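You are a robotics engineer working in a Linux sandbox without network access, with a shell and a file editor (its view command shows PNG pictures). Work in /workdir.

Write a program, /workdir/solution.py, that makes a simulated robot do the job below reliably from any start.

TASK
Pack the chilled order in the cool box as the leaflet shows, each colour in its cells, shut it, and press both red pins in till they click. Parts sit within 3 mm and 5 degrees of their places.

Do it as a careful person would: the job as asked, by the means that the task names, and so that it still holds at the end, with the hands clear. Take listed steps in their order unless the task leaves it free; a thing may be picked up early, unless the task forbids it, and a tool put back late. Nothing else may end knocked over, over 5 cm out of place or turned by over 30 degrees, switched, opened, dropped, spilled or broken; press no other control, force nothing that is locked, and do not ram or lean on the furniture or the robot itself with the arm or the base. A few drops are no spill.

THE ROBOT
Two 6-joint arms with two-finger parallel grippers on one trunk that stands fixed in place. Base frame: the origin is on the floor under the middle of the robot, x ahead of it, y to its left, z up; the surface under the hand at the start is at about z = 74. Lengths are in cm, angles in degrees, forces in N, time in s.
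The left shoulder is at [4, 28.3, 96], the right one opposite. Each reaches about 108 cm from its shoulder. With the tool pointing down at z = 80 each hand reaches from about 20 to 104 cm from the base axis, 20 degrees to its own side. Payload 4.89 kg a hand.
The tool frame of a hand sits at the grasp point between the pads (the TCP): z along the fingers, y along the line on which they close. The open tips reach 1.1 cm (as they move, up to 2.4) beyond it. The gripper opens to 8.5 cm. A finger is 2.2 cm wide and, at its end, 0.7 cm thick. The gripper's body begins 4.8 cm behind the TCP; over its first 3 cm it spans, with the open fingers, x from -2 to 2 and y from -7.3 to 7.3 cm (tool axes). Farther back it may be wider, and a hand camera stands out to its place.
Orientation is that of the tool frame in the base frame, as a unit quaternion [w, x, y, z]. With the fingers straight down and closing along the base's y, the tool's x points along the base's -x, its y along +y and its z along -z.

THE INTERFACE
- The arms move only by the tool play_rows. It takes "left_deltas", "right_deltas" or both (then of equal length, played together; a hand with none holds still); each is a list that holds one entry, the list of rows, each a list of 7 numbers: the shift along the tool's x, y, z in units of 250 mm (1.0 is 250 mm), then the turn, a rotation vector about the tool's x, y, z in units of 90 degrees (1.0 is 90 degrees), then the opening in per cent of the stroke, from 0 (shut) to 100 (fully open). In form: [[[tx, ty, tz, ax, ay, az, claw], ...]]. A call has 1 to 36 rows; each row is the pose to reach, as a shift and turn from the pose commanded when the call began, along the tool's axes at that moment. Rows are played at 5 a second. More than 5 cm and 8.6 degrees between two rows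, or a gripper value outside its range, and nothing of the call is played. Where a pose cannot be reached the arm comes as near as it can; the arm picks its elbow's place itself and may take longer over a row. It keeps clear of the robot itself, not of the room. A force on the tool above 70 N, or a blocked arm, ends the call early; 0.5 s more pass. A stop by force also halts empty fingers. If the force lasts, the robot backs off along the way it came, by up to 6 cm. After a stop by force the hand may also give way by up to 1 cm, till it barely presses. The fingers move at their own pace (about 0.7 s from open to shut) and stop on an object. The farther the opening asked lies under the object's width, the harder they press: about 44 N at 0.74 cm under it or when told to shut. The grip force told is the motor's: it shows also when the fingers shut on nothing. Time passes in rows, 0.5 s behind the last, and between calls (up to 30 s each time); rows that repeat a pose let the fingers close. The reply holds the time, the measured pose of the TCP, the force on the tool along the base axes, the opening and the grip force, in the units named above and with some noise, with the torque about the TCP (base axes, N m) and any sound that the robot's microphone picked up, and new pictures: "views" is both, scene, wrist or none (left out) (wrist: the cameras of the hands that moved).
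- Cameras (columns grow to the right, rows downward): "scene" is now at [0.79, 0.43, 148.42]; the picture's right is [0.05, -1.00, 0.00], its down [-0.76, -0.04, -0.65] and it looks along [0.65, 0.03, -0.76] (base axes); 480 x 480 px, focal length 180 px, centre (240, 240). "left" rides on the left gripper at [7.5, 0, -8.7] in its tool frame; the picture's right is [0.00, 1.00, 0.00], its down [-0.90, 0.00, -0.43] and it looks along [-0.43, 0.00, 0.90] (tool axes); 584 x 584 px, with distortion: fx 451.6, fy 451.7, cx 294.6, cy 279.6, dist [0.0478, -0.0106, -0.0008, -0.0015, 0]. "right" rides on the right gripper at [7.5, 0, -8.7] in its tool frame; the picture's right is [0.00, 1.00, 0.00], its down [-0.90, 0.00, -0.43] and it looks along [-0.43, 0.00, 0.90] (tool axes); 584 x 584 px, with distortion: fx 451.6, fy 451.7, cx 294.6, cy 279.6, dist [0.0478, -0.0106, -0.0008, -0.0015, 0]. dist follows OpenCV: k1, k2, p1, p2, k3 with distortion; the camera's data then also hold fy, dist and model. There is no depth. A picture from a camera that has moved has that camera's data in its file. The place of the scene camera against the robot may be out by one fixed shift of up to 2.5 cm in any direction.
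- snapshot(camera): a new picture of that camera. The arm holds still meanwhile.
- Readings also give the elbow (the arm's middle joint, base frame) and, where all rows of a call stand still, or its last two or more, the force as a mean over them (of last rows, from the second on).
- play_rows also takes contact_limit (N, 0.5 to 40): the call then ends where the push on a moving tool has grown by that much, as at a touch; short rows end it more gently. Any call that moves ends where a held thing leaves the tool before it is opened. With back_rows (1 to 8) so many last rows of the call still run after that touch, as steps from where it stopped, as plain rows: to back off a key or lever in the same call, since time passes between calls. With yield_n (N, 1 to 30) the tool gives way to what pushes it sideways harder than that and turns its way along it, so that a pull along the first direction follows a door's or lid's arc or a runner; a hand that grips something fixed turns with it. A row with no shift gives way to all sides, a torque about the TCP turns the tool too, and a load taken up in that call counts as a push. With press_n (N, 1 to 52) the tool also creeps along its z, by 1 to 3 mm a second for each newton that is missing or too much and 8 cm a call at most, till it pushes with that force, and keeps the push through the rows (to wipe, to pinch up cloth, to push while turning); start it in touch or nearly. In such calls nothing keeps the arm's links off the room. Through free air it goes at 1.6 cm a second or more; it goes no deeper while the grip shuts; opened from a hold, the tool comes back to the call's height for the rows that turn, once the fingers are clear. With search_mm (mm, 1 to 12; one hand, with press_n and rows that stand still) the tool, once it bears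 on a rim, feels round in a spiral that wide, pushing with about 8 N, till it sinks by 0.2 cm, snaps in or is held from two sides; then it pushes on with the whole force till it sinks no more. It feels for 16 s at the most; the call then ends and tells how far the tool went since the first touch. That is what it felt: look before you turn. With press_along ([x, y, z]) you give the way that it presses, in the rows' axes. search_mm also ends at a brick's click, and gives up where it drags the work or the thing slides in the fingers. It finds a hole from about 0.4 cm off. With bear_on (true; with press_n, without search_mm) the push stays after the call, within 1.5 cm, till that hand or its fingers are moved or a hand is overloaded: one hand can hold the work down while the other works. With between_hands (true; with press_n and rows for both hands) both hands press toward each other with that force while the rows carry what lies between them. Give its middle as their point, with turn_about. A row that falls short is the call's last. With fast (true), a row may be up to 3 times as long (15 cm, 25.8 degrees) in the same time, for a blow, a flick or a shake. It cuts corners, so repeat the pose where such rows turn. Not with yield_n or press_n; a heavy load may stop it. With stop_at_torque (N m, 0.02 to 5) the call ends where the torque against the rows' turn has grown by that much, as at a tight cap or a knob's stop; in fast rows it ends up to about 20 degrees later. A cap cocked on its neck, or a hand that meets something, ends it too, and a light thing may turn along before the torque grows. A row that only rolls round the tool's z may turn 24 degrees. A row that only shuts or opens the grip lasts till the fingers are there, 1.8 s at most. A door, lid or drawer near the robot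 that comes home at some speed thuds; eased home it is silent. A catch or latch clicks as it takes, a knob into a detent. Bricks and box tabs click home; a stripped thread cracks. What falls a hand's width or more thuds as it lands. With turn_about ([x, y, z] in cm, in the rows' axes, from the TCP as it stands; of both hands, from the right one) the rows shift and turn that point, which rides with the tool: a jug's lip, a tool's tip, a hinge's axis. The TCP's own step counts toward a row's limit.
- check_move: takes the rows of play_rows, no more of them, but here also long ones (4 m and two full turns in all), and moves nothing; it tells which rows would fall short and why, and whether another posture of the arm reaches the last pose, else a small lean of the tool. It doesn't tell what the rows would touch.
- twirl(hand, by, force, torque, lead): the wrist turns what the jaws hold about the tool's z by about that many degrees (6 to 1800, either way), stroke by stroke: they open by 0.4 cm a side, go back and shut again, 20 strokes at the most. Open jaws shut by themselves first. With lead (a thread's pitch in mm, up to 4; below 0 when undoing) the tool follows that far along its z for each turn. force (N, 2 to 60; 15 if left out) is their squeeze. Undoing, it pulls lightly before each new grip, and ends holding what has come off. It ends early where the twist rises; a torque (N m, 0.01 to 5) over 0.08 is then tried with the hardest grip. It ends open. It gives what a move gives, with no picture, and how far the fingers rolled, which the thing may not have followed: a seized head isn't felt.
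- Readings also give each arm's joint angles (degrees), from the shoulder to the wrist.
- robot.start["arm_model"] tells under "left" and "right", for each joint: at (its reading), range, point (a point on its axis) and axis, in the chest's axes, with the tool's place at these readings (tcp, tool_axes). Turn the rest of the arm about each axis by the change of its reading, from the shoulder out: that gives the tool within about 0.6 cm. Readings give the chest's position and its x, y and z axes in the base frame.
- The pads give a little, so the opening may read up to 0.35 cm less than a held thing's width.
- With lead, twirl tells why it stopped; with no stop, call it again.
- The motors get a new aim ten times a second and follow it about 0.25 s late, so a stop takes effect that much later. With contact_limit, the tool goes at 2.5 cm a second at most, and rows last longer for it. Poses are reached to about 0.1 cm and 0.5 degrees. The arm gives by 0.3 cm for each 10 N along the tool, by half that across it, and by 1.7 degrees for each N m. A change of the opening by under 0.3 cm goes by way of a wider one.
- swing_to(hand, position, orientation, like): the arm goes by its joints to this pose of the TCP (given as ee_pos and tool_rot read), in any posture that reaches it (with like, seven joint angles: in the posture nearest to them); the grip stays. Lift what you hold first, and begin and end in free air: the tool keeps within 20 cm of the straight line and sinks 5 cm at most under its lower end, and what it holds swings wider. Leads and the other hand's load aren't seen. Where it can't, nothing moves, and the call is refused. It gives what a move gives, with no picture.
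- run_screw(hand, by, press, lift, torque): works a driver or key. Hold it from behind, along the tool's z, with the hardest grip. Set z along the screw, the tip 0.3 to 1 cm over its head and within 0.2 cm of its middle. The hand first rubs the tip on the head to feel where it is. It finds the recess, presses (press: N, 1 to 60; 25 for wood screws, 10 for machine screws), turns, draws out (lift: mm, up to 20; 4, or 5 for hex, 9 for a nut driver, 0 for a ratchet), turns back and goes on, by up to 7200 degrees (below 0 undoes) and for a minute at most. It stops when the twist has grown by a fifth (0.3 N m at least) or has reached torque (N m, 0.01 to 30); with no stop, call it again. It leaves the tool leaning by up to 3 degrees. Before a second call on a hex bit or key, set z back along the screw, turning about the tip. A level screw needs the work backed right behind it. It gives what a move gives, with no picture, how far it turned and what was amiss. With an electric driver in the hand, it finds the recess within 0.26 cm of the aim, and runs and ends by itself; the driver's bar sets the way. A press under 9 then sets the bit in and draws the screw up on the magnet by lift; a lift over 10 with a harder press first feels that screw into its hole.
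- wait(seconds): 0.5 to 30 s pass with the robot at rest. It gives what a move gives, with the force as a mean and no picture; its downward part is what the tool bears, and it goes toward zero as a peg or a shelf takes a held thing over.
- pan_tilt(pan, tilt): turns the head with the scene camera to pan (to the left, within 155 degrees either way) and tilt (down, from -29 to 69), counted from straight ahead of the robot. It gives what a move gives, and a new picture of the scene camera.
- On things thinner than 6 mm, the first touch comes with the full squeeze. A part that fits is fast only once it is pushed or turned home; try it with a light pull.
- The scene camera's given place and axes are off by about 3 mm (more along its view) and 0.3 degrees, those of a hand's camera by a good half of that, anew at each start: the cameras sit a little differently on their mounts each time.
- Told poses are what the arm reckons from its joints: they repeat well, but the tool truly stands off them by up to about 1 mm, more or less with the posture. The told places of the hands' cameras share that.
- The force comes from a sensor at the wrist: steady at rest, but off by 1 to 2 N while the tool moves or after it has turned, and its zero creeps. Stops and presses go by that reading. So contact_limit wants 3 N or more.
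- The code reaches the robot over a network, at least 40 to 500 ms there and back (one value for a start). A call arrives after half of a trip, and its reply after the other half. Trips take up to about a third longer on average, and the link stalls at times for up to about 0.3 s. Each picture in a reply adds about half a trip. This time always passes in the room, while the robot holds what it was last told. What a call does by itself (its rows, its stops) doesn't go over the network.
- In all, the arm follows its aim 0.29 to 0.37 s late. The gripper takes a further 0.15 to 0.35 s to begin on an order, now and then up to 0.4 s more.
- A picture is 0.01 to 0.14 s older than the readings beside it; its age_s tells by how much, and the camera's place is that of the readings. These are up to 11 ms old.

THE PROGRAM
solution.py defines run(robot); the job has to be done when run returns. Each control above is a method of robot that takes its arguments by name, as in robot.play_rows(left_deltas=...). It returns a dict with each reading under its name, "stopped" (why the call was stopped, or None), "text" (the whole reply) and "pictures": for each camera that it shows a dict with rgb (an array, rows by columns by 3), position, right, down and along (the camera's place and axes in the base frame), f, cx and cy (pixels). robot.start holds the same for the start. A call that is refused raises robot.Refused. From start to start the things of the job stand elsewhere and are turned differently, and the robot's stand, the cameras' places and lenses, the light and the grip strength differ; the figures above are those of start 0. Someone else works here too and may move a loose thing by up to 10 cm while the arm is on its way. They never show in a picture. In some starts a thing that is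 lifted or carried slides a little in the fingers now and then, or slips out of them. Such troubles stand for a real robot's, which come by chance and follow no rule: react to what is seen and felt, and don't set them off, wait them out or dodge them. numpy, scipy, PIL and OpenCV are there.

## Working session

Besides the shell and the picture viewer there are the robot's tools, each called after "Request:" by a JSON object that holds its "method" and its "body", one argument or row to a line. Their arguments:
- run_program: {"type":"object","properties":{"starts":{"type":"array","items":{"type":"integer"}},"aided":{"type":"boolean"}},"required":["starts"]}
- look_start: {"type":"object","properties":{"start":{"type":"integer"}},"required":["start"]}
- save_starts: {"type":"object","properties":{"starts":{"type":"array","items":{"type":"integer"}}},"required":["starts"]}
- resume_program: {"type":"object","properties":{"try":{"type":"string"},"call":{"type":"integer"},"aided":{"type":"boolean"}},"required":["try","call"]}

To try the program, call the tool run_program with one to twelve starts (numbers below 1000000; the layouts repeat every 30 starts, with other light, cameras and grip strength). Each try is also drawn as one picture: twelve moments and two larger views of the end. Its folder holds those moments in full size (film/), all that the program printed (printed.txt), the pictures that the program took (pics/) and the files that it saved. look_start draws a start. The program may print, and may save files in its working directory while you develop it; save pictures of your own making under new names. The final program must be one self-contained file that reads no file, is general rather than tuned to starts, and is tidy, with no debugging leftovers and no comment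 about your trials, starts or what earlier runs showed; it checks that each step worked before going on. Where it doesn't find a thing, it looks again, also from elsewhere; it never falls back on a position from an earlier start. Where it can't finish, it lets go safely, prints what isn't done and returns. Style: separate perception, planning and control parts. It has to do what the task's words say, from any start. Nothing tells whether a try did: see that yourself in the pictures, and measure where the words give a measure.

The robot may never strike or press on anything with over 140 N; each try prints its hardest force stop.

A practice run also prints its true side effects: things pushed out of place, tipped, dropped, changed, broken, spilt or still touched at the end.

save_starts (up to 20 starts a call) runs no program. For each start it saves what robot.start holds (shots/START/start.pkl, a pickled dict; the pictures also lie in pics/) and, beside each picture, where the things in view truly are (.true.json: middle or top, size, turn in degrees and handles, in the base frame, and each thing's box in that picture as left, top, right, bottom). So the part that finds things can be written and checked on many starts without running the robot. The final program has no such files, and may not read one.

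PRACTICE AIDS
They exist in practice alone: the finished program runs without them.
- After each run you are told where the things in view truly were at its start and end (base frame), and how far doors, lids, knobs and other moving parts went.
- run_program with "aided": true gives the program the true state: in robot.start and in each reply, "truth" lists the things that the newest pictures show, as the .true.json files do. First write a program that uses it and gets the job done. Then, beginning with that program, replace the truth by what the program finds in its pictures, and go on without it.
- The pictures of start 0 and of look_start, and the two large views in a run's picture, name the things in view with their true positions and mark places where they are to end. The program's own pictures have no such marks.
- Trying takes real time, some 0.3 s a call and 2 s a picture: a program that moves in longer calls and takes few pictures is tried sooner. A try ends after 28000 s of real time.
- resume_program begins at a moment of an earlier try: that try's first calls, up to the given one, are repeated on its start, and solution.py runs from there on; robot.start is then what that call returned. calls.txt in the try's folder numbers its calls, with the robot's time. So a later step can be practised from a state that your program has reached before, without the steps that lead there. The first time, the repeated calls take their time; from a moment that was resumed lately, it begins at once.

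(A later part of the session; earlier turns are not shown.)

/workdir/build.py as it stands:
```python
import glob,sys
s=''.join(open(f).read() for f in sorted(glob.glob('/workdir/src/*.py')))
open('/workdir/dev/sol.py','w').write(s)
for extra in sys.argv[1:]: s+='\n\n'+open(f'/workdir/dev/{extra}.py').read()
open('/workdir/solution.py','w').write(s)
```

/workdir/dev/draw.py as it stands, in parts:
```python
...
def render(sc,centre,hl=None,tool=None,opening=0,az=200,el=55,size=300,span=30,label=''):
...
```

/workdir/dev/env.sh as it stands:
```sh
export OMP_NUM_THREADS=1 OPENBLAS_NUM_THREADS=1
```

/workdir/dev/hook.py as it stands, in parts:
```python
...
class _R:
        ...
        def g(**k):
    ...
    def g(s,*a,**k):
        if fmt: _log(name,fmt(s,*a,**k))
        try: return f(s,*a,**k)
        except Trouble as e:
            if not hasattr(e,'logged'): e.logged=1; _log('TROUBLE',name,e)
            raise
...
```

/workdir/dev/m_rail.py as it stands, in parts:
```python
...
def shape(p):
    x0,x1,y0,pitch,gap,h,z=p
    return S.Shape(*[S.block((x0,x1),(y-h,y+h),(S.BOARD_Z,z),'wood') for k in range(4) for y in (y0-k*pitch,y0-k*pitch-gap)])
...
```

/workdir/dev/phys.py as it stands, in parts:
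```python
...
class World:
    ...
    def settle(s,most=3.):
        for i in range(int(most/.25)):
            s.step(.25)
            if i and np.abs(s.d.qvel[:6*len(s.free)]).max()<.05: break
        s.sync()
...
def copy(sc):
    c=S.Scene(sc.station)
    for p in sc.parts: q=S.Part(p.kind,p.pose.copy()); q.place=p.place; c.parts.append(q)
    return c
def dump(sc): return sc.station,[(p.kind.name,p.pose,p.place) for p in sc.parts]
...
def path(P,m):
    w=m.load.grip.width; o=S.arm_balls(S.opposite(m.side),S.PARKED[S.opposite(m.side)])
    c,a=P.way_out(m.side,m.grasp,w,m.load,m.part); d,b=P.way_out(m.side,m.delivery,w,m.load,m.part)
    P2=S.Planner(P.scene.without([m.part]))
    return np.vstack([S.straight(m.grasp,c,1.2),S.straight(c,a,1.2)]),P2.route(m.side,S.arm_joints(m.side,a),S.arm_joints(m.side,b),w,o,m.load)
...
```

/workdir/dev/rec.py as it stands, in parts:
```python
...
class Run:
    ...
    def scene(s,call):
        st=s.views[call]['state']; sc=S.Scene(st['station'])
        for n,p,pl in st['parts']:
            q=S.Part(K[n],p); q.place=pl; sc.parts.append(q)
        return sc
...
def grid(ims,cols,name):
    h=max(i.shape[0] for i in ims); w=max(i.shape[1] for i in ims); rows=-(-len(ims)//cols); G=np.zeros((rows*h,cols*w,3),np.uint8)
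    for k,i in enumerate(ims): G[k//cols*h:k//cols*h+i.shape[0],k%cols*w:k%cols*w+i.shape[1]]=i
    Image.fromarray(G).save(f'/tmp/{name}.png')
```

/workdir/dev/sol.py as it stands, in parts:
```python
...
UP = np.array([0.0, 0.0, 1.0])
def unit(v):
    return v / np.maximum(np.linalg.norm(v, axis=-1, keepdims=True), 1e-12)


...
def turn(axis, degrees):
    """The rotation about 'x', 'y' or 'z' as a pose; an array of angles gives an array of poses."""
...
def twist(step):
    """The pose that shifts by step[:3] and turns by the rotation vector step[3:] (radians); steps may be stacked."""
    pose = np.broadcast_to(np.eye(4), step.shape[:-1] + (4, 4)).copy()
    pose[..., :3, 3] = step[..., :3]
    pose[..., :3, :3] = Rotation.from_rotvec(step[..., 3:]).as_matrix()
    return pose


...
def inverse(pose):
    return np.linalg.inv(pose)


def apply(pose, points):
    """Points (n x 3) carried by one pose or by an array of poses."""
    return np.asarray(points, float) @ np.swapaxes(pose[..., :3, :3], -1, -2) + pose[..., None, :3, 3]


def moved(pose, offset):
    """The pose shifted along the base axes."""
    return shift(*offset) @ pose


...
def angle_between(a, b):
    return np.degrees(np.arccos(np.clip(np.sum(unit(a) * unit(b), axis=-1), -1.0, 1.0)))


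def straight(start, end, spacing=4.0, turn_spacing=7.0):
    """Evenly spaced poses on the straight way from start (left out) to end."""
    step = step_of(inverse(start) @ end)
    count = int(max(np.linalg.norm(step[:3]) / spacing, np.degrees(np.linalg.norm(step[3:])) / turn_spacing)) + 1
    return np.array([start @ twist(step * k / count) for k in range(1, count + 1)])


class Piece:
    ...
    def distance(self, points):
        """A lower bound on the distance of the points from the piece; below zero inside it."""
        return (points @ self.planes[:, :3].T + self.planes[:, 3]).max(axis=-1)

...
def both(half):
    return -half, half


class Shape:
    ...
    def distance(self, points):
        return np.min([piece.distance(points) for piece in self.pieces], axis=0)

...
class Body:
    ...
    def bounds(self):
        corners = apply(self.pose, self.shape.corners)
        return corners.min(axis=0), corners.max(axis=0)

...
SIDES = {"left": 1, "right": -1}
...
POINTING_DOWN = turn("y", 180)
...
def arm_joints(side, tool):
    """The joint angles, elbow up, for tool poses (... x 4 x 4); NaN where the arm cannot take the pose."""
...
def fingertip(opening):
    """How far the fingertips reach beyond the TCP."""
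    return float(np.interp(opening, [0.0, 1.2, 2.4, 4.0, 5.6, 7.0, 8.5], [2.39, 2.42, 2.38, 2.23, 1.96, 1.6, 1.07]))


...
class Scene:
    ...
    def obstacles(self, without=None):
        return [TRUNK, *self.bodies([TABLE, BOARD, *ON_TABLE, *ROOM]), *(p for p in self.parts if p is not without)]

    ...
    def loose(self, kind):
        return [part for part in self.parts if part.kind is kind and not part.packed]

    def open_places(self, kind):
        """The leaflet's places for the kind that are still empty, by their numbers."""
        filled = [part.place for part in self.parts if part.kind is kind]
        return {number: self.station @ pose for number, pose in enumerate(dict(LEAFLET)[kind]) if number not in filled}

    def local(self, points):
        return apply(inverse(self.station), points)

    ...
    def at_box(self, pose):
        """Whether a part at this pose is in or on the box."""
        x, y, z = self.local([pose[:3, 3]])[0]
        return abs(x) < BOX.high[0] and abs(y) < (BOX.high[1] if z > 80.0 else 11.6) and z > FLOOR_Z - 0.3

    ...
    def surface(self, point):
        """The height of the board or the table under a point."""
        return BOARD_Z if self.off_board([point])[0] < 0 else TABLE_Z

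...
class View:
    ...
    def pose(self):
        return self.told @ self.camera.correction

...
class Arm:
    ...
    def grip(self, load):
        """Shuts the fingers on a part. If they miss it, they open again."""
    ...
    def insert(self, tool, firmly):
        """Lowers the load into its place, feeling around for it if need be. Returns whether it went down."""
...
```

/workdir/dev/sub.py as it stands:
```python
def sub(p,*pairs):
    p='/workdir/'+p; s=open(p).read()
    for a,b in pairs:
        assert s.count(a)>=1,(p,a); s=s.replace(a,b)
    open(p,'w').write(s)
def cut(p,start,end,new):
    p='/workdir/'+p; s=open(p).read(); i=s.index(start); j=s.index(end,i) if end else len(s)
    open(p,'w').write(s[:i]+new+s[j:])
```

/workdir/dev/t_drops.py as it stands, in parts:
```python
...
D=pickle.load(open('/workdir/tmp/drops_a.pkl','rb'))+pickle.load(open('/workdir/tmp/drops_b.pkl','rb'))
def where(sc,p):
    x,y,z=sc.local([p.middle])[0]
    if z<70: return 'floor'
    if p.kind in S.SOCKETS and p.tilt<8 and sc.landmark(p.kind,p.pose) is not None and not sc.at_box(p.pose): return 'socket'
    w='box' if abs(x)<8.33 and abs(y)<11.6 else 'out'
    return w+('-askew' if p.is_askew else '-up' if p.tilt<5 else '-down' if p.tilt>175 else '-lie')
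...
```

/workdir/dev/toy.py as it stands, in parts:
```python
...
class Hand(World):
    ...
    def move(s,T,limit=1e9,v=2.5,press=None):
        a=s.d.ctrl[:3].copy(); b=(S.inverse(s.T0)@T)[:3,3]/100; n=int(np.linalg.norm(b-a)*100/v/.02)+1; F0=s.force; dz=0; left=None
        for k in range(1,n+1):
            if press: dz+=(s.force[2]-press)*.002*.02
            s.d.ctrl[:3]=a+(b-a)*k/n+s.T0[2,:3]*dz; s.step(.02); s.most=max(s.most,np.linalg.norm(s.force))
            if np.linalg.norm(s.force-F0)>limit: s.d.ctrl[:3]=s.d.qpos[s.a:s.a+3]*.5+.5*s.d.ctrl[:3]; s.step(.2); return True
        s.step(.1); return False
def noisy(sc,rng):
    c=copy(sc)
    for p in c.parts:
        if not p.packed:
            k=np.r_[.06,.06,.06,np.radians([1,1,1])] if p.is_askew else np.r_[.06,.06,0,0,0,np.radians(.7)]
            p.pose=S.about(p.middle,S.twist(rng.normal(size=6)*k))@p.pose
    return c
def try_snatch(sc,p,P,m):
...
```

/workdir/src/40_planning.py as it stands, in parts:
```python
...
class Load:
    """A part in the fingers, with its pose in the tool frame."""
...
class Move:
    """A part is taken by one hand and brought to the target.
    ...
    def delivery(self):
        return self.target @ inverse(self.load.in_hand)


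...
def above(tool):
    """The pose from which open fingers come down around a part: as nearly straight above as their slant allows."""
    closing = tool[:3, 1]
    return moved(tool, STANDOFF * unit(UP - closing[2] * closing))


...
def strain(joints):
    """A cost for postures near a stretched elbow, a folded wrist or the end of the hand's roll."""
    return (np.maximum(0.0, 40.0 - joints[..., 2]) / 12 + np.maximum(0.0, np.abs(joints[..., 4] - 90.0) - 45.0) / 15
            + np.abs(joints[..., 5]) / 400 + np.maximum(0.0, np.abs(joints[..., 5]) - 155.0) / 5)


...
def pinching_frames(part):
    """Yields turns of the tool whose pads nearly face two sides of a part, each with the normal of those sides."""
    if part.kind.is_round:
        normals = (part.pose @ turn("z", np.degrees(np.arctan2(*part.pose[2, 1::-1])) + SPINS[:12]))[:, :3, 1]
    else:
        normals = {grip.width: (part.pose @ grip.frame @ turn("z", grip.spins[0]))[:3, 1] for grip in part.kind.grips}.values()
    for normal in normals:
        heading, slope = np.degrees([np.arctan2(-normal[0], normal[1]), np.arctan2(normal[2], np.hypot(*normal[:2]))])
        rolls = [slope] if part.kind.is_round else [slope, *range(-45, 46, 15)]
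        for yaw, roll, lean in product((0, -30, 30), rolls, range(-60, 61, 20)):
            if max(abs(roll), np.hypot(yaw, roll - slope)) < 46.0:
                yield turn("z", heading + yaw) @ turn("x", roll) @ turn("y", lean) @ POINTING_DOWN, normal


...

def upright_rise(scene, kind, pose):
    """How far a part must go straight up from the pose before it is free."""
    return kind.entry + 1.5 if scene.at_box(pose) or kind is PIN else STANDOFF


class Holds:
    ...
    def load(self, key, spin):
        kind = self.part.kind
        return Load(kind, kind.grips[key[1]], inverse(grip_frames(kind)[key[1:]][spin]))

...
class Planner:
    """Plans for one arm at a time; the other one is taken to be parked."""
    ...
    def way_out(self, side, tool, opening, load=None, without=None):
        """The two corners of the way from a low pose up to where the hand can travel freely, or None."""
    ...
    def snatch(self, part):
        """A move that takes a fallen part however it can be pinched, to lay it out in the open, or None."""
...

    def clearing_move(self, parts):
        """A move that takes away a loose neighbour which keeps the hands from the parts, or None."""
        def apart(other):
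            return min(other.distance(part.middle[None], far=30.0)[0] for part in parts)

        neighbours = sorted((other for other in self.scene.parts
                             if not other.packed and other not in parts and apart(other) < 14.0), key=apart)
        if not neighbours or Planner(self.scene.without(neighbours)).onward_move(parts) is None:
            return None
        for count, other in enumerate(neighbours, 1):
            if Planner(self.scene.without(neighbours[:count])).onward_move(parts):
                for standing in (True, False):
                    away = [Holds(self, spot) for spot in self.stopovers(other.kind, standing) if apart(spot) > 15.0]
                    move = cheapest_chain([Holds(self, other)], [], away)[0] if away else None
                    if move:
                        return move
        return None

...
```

```bash
cd /workdir && cat > /tmp/e1.py <<'E'
import sys; sys.path.insert(0,'dev')
from sub import *
sub('src/40_planning.py',
('''        for yaw, roll, lean in product((0, -30, 30), rolls, range(-60, 61, 20)):
            if max(abs(roll), np.hypot(yaw, roll - slope)) < 46.0:
                yield turn("z", heading + yaw) @''','''        for roll, lean in product(rolls, range(-60, 61, 20)):
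            if max(abs(roll), abs(roll - slope)) < 46.0:
                yield turn("z", heading) @'''),
('''def upright_rise(''','''def slides(scene, part):
    """Level offsets by which a part may slide, those first that bring it farthest into the open."""
    skin, length = apply(part.pose, part.shape.skin), part.pose[:3, np.argmax(part.shape.high - part.shape.low)]
    headings = np.degrees(np.arctan2(length[1], length[0])) + np.arange(0, 360, 30)
    offsets = turn("z", headings)[:, None, :3, 0] * np.arange(9.0)[:, None]
    bodies = [body for body in scene.obstacles(part) if body.bounds[1][2] > skin[:, 2].min() + 0.3]
    points = skin + offsets[:, :, None]
    gaps = np.min([body.distance(points.reshape(-1, 3), far=6.0) for body in bodies], axis=0).reshape(points.shape[:3])
    jammed = np.maximum.accumulate(np.maximum(0.0, -gaps.min(axis=2)), axis=1)
    worth = (gaps.mean(axis=2) - 2 * jammed)[:, 2::2]
    return offsets[:, 2::2].reshape(-1, 3)[np.argsort(-worth, axis=None)]


def strokes(scene, part, offset):
    """Poses of shut fingers that push a part from behind or bear on its top, with their costs."""
    ahead, (places, normals, _) = unit(offset), part.shape.patches
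    spots, facing = apply(part.pose, places), normals @ part.pose[:3, :3].T
    skin = apply(part.pose, part.shape.skin)
    rear = skin[(skin @ ahead < np.min(skin @ ahead) + 0.5) & (skin[:, 2] > scene.surface(part.middle) + 0.55)]
    frames = np.array([turn("z", heading) @ turn("y", lean) @ turn("z", spin) @ POINTING_DOWN
                       for heading in np.degrees(np.arctan2(ahead[1], ahead[0])) + np.arange(0, 360, 45)
                       for lean in (0, 20, 40, 55) for spin in ((0, 90, 180, 270) if lean else (0,))])
    tips = apply(frames, list(product(both(1.1), both(0.7), [fingertip(0.0)])))
    lowest = np.mean(tips, axis=1, where=tips[..., 2:] < tips[..., 2:].min(axis=1, keepdims=True) + 0.01)
    lead = np.max(tips @ ahead, axis=1) - lowest @ ahead
    aims = [(spot - np.outer(lead + 0.4, ahead) - 0.4 * UP, 0.0) for spot in rear[::len(rear) // 6 + 1]]
    aims += [(spot + 0.1 * UP, 1.0) for spot in spots[facing[:, 2] > 0.7][:8]]
    for aim, cost in aims:
        tools = frames.copy()
        tools[:, :3, 3] = aim - lowest
        yield tools, cost + np.abs((aim - part.middle) @ np.cross(UP, ahead)) / 2 + angle_between(frames[:, :3, 2], -UP) / 35


def upright_rise('''),
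('''    def clearing_move(''','''    def shove(self, part):
        """A move that slides a fallen part toward the open with shut fingers, or None."""
        bodies = self.scene.obstacles(part)
        for offset in slides(self.scene, part)[:16]:
            options = []
            for (tools, costs), side in product(strokes(self.scene, part, offset), SIDES):
                costs = costs + strain(arm_joints(side, tools))
                free = self.gaps(side, tools, 0.0, bodies + [part]) > 0.05
                options += [(cost, side, tool) for cost, tool in zip(costs[free], tools[free])
                            if not any(np.abs(tool - spoilt).max() < 1.5 for spoilt in self.spoilt)]
            for _, side, tool in sorted(options, key=lambda option: option[0])[:40]:
                end = moved(tool, offset)
                if (self.gaps(side, straight(tool, end, 0.7), 0.0, bodies).min() > 0.05
                        and all(self.way_out(side, pose, 0.0, None, part) for pose in (tool, end))):
                    return Move(part, side, Load(part.kind, None, inverse(tool) @ part.pose), moved(part.pose, offset))
        return None

    def clearing_move('''))
E
python3 /tmp/e1.py; python3 build.py hook; cd dev; . ./env.sh; cat >> toy.py <<'E'
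def try_shove(sc,p,P,m):
    T=m.grasp; off=m.delivery[:3,3]-T[:3,3]; corner,top=P.way_out(m.side,T,0.,None,m.part); h=Hand(sc,top,0.); a=p.middle
    h.move(corner,11,v=5); t=h.move(S.moved(T,-.3*S.UP*(m.part.distance(S.apply(T,[(0,0,2.4)])-.5*S.UP)[0]<.3)),5,v=1)
    f=S.moved(h.tool,-.12*S.UP*t); j=h.move(S.moved(f,off),11); h.move(S.above(h.tool),v=5); h.move(S.moved(h.tool,8*S.UP),v=8); h.settle()
    return f"shove({'top' if t else 'rear'} {np.linalg.norm(off):.0f}>{np.linalg.norm(p.middle-a):.1f}{' jam' if j else ''})",h
E
cat > t_toy.py <<'E'
from toy import *; from t_snatch import hard
def solve(i,show=False):
    d=D[i]; sc=load(d['scene']); p=sc.parts[d['part']]; rng=np.random.default_rng(i); log=[]; spoilt=[]; t=time.time(); w=where(sc,p); fails=0; ims=[]
    if p.kind in S.STRIPS and not sc.at_box(p.pose):
        for q in sc.loose(p.kind):
            if q is not p: q.place,q.pose=list(sc.open_places(p.kind).items())[0]
    for k in range(7):
        b=noisy(sc,rng); P=S.Planner(b); P.spoilt=spoilt; q=b.parts[d['part']]; m=P.snatch(q) if fails<2 else None
        shove=m is None; m=m or P.shove(q) or P.snatch(q)
        if show:
            from draw import render; x,y,_=sc.local([p.middle])[0]; ims.append(render(sc,p.middle,p,m and m.grasp,m and m.load.grip and m.load.grip.span or 0,np.degrees(np.arctan2(y,x)),size=200,span=26,label=f'{i} {log[-1:]}'))
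        if m is None: log.append('NONE'); break
        if m.load.grip is None: why,h=try_shove(sc,p,P,m); log.append(why); fails=0
        else: why,h=try_snatch(sc,p,P,m); g=m.load.grip; log.append(f'{why}(w{g.width:.1f} d{g.depth} F{h.most:.0f})'); fails+=1
        if why=='ok': break
        spoilt.append(m.grasp)
    print(i,d['kind'],w,*log,'t%.0f'%(time.time()-t),flush=True); return ims
if __name__=='__main__':
    for i in hard[int(sys.argv[1])::2]: solve(i)
E
time (timeout 560 python3 t_toy.py 0 > /tmp/t0.txt 2>&1 & timeout 560 python3 t_toy.py 1 > /tmp/t1.txt 2>&1; wait); cat /tmp/t0.txt /tmp/t1.txt | sort -k2,3 -s | grep -v -E '^[0-9]+ [a-z ]+ [a-z-]+ ok'; cat /tmp/t0.txt /tmp/t1.txt | wc -l
```

```text
340 beet juice out-askew shove(rear 2>0.3 jam) shove(rear 8>0.0) shove(top 8>0.0) shove(rear 8>0.1) shove(top 8>0.0) shove(rear 2>0.5 jam) shove(rear 2>1.3 jam) t14
0 brown strip out-askew miss -0.08(w0.3 d0.5 F2) shove(rear 6>0.0) shove(rear 6>0.0) shove(rear 6>0.0) NONE t29
3 brown strip out-askew miss -0.08(w0.3 d1.0 F1) ok(w5.0 d1.0 F1) t4
7 brown strip out-askew shove(top 8>0.0) shove(rear 8>0.0) shove(rear 4>0.0 jam) shove(top 4>0.0 jam) shove(rear 8>0.0) shove(top 8>0.0) ok(w0.3 d0.18 F8) t29
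157 brown strip out-askew shove(top 8>3.1) met(w5.0 d1.0 F5) met(w5.0 d1.0 F5) shove(top 8>5.4) ok(w5.0 d1.0 F1) t13
205 brown strip out-askew miss -0.08(w0.3 d1.0 F2) ok(w5.0 d1.0 F1) t4
305 brown strip box-askew shove(rear 4>1.0) met(w5.0 d0.5 F5) met(w5.0 d0.18 F5) shove(top 4>0.2) met(w5.0 d0.5 F5) lost(w5.0 d0.18 F5) shove(rear 4>0.0) t18
360 brown strip out-askew shove(rear 6>5.5) ok(w0.3 d0.5 F7) t7
407 brown strip out-askew stuck(w0.3 d0.5 F18) ok(w0.3 d0.5 F4) t5
554 brown strip out-askew miss -0.08(w0.3 d1.0 F2) ok(w5.0 d1.0 F1) t4
1 brown strip out-askew stuck(w0.3 d0.18 F16) ok(w0.3 d1.0 F13) t6
164 brown strip out-askew stuck(w0.3 d0.5 F19) ok(w0.3 d1.0 F10) t4
257 brown strip out-askew miss -0.08(w0.3 d1.0 F2) ok(w5.0 d1.0 F1) t5
312 brown strip box-askew miss -0.08(w0.3 d0.5 F2) ok(w5.0 d1.0 F5) t4
359 brown strip box-askew shove(top 4>0.2) met(w5.0 d0.5 F5) ok(w5.0 d0.5 F6) t7
408 brown strip box-askew shove(rear 4>0.7) shove(top 4>0.1) met(w5.0 d0.18 F5) miss -0.08(w5.0 d0.18 F32) shove(top 4>0.4) shove(rear 2>1.9) ok(w5.0 d1.0 F1) t20
556 brown strip out-askew stuck(w0.3 d0.5 F17) lost(w0.3 d0.18 F14) shove(rear 8>0.7 jam) ok(w5.0 d1.0 F1) t11
141 carrot juice out-lie met(w3.5 d1.1 F5) ok(w3.5 d0.6 F4) t2
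294 carrot juice out-lie stuck(w3.5 d1.1 F21) ok(w3.5 d1.1 F1) t2
483 ice block out-askew stuck(w5.6 d1.0 F30) stuck(w5.6 d1.0 F28) shove(rear 4>1.3) met(w5.6 d1.0 F6) met(w5.6 d1.0 F5) shove(top 4>0.8 jam) stuck(w5.6 d0.5 F21) t10
201 pin out-askew NONE t9
304 pin out-askew shove(rear 8>6.3) ok(w2.0 d0.6 F1) t2
99 pin out-down shove(rear 2>1.6) NONE t27
300 pin out-lie shove(rear 8>3.1) ok(w0.8 d1.1 F1) t4
302 pin out-lie shove(rear 4>0.0) shove(top 6>0.1) shove(rear 4>0.0) shove(rear 4>0.0) shove(rear 4>0.0) shove(rear 8>0.5) shove(rear 6>0.0) t12
448 pin out-lie stuck(w2.0 d0.6 F20) shove(rear 8>0.0) shove(top 6>1.6) stuck(w2.0 d0.6 F22) ok(w0.8 d0.6 F1) t5
198 pin out-lie shove(rear 8>0.3) shove(rear 8>0.2) shove(rear 2>1.3) shove(rear 8>0.0) shove(rear 8>0.0) shove(rear 4>0.3) NONE t30
202 pin out-lie NONE t8
301 pin out-lie shove(rear 8>0.5) shove(rear 4>0.1) shove(rear 6>0.2) shove(rear 2>1.7) shove(rear 2>1.0) shove(top 8>0.8) shove(rear 2>1.1) t40
118 yellow strip out-askew miss -0.08(w0.3 d1.0 F2) met(w5.0 d1.0 F5) shove(top 6>1.3) ok(w0.3 d0.18 F6) t8
127 yellow strip out-askew shove(top 6>0.2) shove(rear 4>0.3 jam) shove(rear 8>0.0 jam) shove(top 8>0.0 jam) shove(rear 6>0.0) shove(rear 8>0.1) shove(rear 8>0.0) t37
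166 yellow strip box-askew miss -0.08(w0.3 d1.0 F1) ok(w5.0 d1.0 F1) t3
170 yellow strip out-askew miss -0.08(w0.3 d1.0 F2) ok(w5.0 d1.0 F1) t4
368 yellow strip out-askew miss -0.08(w0.3 d1.0 F1) shove(rear 8>0.8 jam) met(w5.0 d0.18 F5) lost(w5.0 d0.5 F3) shove(rear 8>0.6 jam) ok(w0.3 d0.5 F4) t14
420 yellow strip out-askew miss -0.08(w0.3 d1.0 F2) shove(top 6>2.2) met(w5.0 d0.18 F5) met(w5.0 d0.18 F5) shove(rear 6>0.1) met(w5.0 d0.18 F5) met(w5.0 d0.18 F5) t16
12 yellow strip out-askew shove(rear 4>0.0) shove(rear 4>0.0) shove(rear 4>0.1) shove(rear 4>2.2) shove(rear 8>0.0) shove(top 4>0.0) shove(top 2>0.0) t29
217 yellow strip out-askew miss -0.08(w0.3 d1.0 F2) ok(w5.0 d0.5 F1) t4
319 yellow strip out-askew miss -0.08(w0.3 d0.5 F2) ok(w5.0 d1.0 F1) t4
133
real	5m31.499s
user	9m54.324s
sys	0m0.479s
```

```bash
cd /workdir/dev; . ./env.sh; cat > /tmp/v.py <<'E'
import sys; sys.path.insert(0,'/workdir/dev')
from t_toy import *; from rec import grid
ims=[]
for i in map(int,sys.argv[2:]):
    a=solve(i,True); ims+=a+[np.zeros((200,200,3),np.uint8)]*(7-len(a))
pickle.dump(ims,open(f'/tmp/v{sys.argv[1]}.pkl','wb'))
E
cat > /tmp/v.sh <<'E'
cd /workdir/dev; . ./env.sh; python3 /tmp/v.py 0 $1 & python3 /tmp/v.py 1 $2; wait
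python3 -c "
from rec import *
grid(pickle.load(open('/tmp/v0.pkl','rb'))+pickle.load(open('/tmp/v1.pkl','rb')),7,'cases')"
E
bash /tmp/v.sh "7 12 127" "302 198 301"
```

```text
302 pin out-lie shove(rear 4>0.0) shove(top 6>0.1) shove(rear 4>0.0) shove(rear 4>0.0) shove(rear 4>0.0) shove(rear 8>0.5) shove(rear 6>0.0) t14
7 brown strip out-askew shove(top 8>0.0) shove(rear 8>0.0) shove(rear 4>0.0 jam) shove(top 4>0.0 jam) shove(rear 8>0.0) shove(top 8>0.0) ok(w0.3 d0.18 F8) t28
198 pin out-lie shove(rear 8>0.3) shove(rear 8>0.2) shove(rear 2>1.3) shove(rear 8>0.0) shove(rear 8>0.0) shove(rear 4>0.3) NONE t31
12 yellow strip out-askew shove(rear 4>0.0) shove(rear 4>0.0) shove(rear 4>0.1) shove(rear 4>2.2) shove(rear 8>0.0) shove(top 4>0.0) shove(top 2>0.0) t29
301 pin out-lie shove(rear 8>0.5) shove(rear 4>0.1) shove(rear 6>0.2) shove(rear 2>1.7) shove(rear 2>1.0) shove(top 8>0.8) shove(rear 2>1.1) t43
127 yellow strip out-askew shove(top 6>0.2) shove(rear 4>0.3 jam) shove(rear 8>0.0 jam) shove(top 8>0.0 jam) shove(rear 6>0.0) shove(rear 8>0.1) shove(rear 8>0.0) t41
```

View /tmp/cases.png

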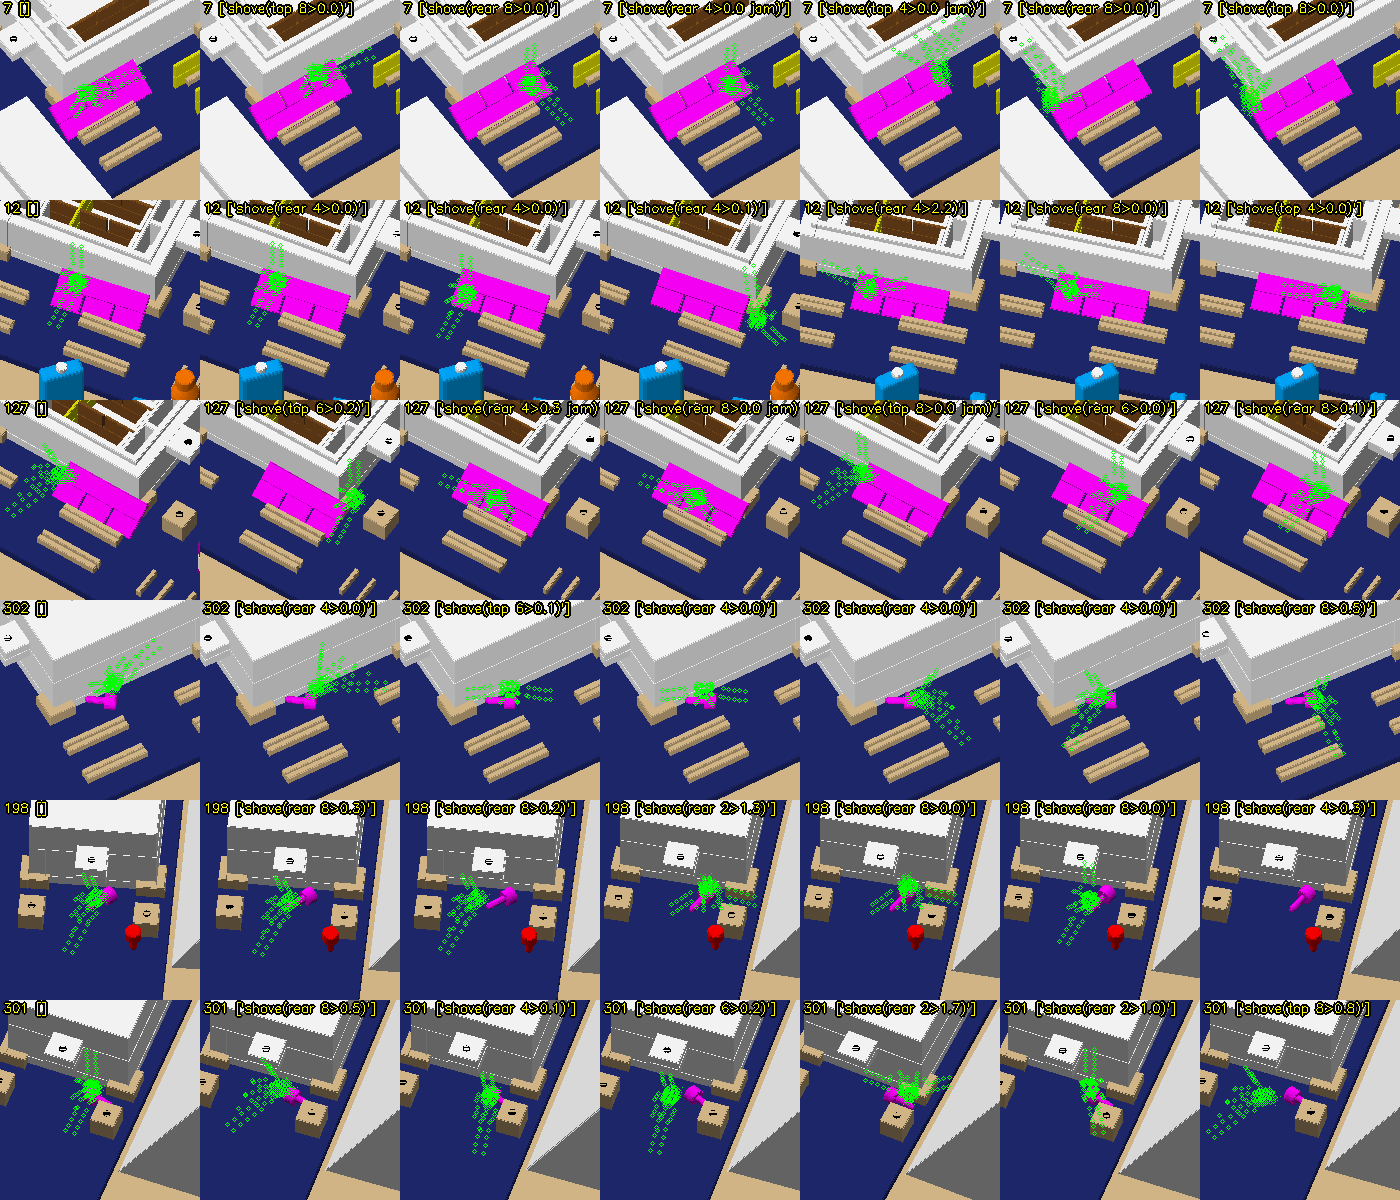

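```bash
cd /workdir && cat > /tmp/e1.py <<'E'
import sys; sys.path.insert(0,'dev')
from sub import *
cut('src/40_planning.py','def slides(','def upright_rise(','''def slides(scene, part):
    """Level offsets by which a part may slide, each with a cost that is the lower the more room the part gains."""
    skin, length = apply(part.pose, part.shape.skin), part.pose[:3, np.argmax(part.shape.high - part.shape.low)]
    headings = np.degrees(np.arctan2(length[1], length[0])) + np.arange(0, 360, 30)
    offsets = turn("z", headings)[:, None, :3, 0] * np.arange(9.0)[:, None]
    bodies = [body for body in scene.obstacles(part) if body.bounds[1][2] > skin[:, 2].min() + 0.3]
    points = skin + offsets[:, :, None]
    gaps = np.min([body.distance(points.reshape(-1, 3), far=6.0) for body in bodies], axis=0).reshape(points.shape[:3])
    jammed = np.maximum.accumulate(np.maximum(0.0, -gaps.min(axis=2)), axis=1)
    return zip(offsets[:, 2::3].reshape(-1, 3), (4 * jammed - gaps.mean(axis=2))[:, 2::3].ravel())


def strokes(part, ahead):
    """Poses from which shut fingers, going ahead, push a part or drag it by a level top; and their costs."""
    places, normals, _ = part.shape.patches
    spots, across = apply(part.pose, places), np.cross(UP, ahead)
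    centre, ground = spots.mean(axis=0), part.bounds[0][2]
    frames = np.array([turn("z", heading) @ turn("y", lean) @ turn("z", spin) @ POINTING_DOWN
                       for heading in np.degrees(np.arctan2(ahead[1], ahead[0])) + np.arange(0, 360, 45)
                       for lean in (0, 20, 40, 55) for spin in ((0, 90, 180, 270) if lean else (0,))])
    tips = apply(frames, list(product(both(1.1), both(0.7), [fingertip(0.0)])))
    frames[:, :3, 3] = -np.mean(tips, axis=1, where=tips[..., 2:] < tips[..., 2:].min(axis=1, keepdims=True) + 0.01)
    lead = np.max(tips @ ahead, axis=1) + frames[:, :3, 3] @ ahead
    level = (normals @ part.pose[2, :3] > 0.9) & (not part.kind.is_round)
    aims = [(np.tile(spot + 0.1 * UP, (len(frames), 1)), 1.0) for spot in spots[level][:8]]
    for aim in [centre, *(centre + spots[:6]) / 2]:
        aim = np.r_[aim[:2], max(aim[2] - 0.6, ground + 0.25)]
        met = spots[(np.abs((spots - aim) @ across) < 0.7) & (spots[:, 2] > aim[2] + 0.25)]
        if len(met):
            aims.append((aim - np.outer(np.max((aim - met) @ ahead) + lead + 0.6, ahead), 0.0))
    tools = np.vstack([twist(np.pad(points, ((0, 0), (0, 3)))) @ frames for points, _ in aims])
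    costs = np.concatenate([cost + np.abs((points - centre) @ across) / 2 for points, cost in aims])
    return tools, costs + angle_between(tools[:, :3, 2], -UP) / 70


''')
cut('src/40_planning.py','    def shove(','    def clearing_move(','''    def shove(self, part):
        """A move that slides a fallen part toward the open with shut fingers, or None."""
        bodies, options = self.scene.obstacles(part), []
        for offset, base in sorted(slides(self.scene, part), key=lambda slide: slide[1])[:14]:
            tools, costs = strokes(part, unit(offset))
            costs += base + sum(np.abs(tools - tool)[:, :3, 3].max(axis=1) < 2.0 for tool in self.spoilt)
            for side in SIDES:
                free = self.gaps(side, tools, 0.0, bodies + [part]) > 0.05
                free[free] = self.gaps(side, moved(tools[free], offset), 0.0, bodies) > 0.05
                options += [(cost + strain(arm_joints(side, tool)), side, tool, offset)
                            for cost, tool in zip(costs[free], tools[free])]
        for _, side, tool, offset in sorted(options, key=lambda option: option[0]):
            if (self.gaps(side, straight(tool, moved(tool, offset), 0.7), 0.0, bodies).min() > 0.05
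                    and all(self.way_out(side, pose, 0.0, None, part) for pose in (tool, moved(tool, offset)))):
                return Move(part, side, Load(part.kind, None, inverse(tool) @ part.pose), moved(part.pose, offset))
        return None

''')
E
python3 /tmp/e1.py; python3 build.py hook; bash /tmp/v.sh "7 12 127 0" "302 198 301 420"
```

```text
302 pin out-lie shove(rear 5>4.9) ok(w2.0 d0.6 F2) t11
7 brown strip out-askew shove(rear 2>1.5) shove(top 2>1.0 jam) lost(w0.3 d0.5 F7) ok(w5.0 d0.5 F1) t27
198 pin out-lie shove(rear 2>1.1) shove(rear 2>0.9) shove(rear 2>1.4) NONE t29
301 pin out-lie shove(rear 2>1.1) NONE t12
420 yellow strip out-askew miss -0.08(w0.3 d1.0 F2) shove(rear 8>0.2) shove(rear 5>3.9) lost(w5.0 d1.0 F2) stuck(w5.0 d1.0 F19) shove(rear 8>2.2 jam) ok(w5.0 d1.0 F1) t41
12 yellow strip out-askew shove(rear 2>1.5) shove(rear 2>1.5) shove(rear 2>1.8) shove(rear 2>0.8) shove(rear 2>1.3) shove(top 2>0.3 jam) shove(top 2>0.0) t84
127 yellow strip out-askew shove(rear 2>1.3) shove(rear 2>1.4) ok(w0.3 d0.5 F7) t22
0 brown strip out-askew miss -0.08(w0.3 d0.5 F2) shove(rear 2>1.8) ok(w0.3 d0.5 F6) t18
```

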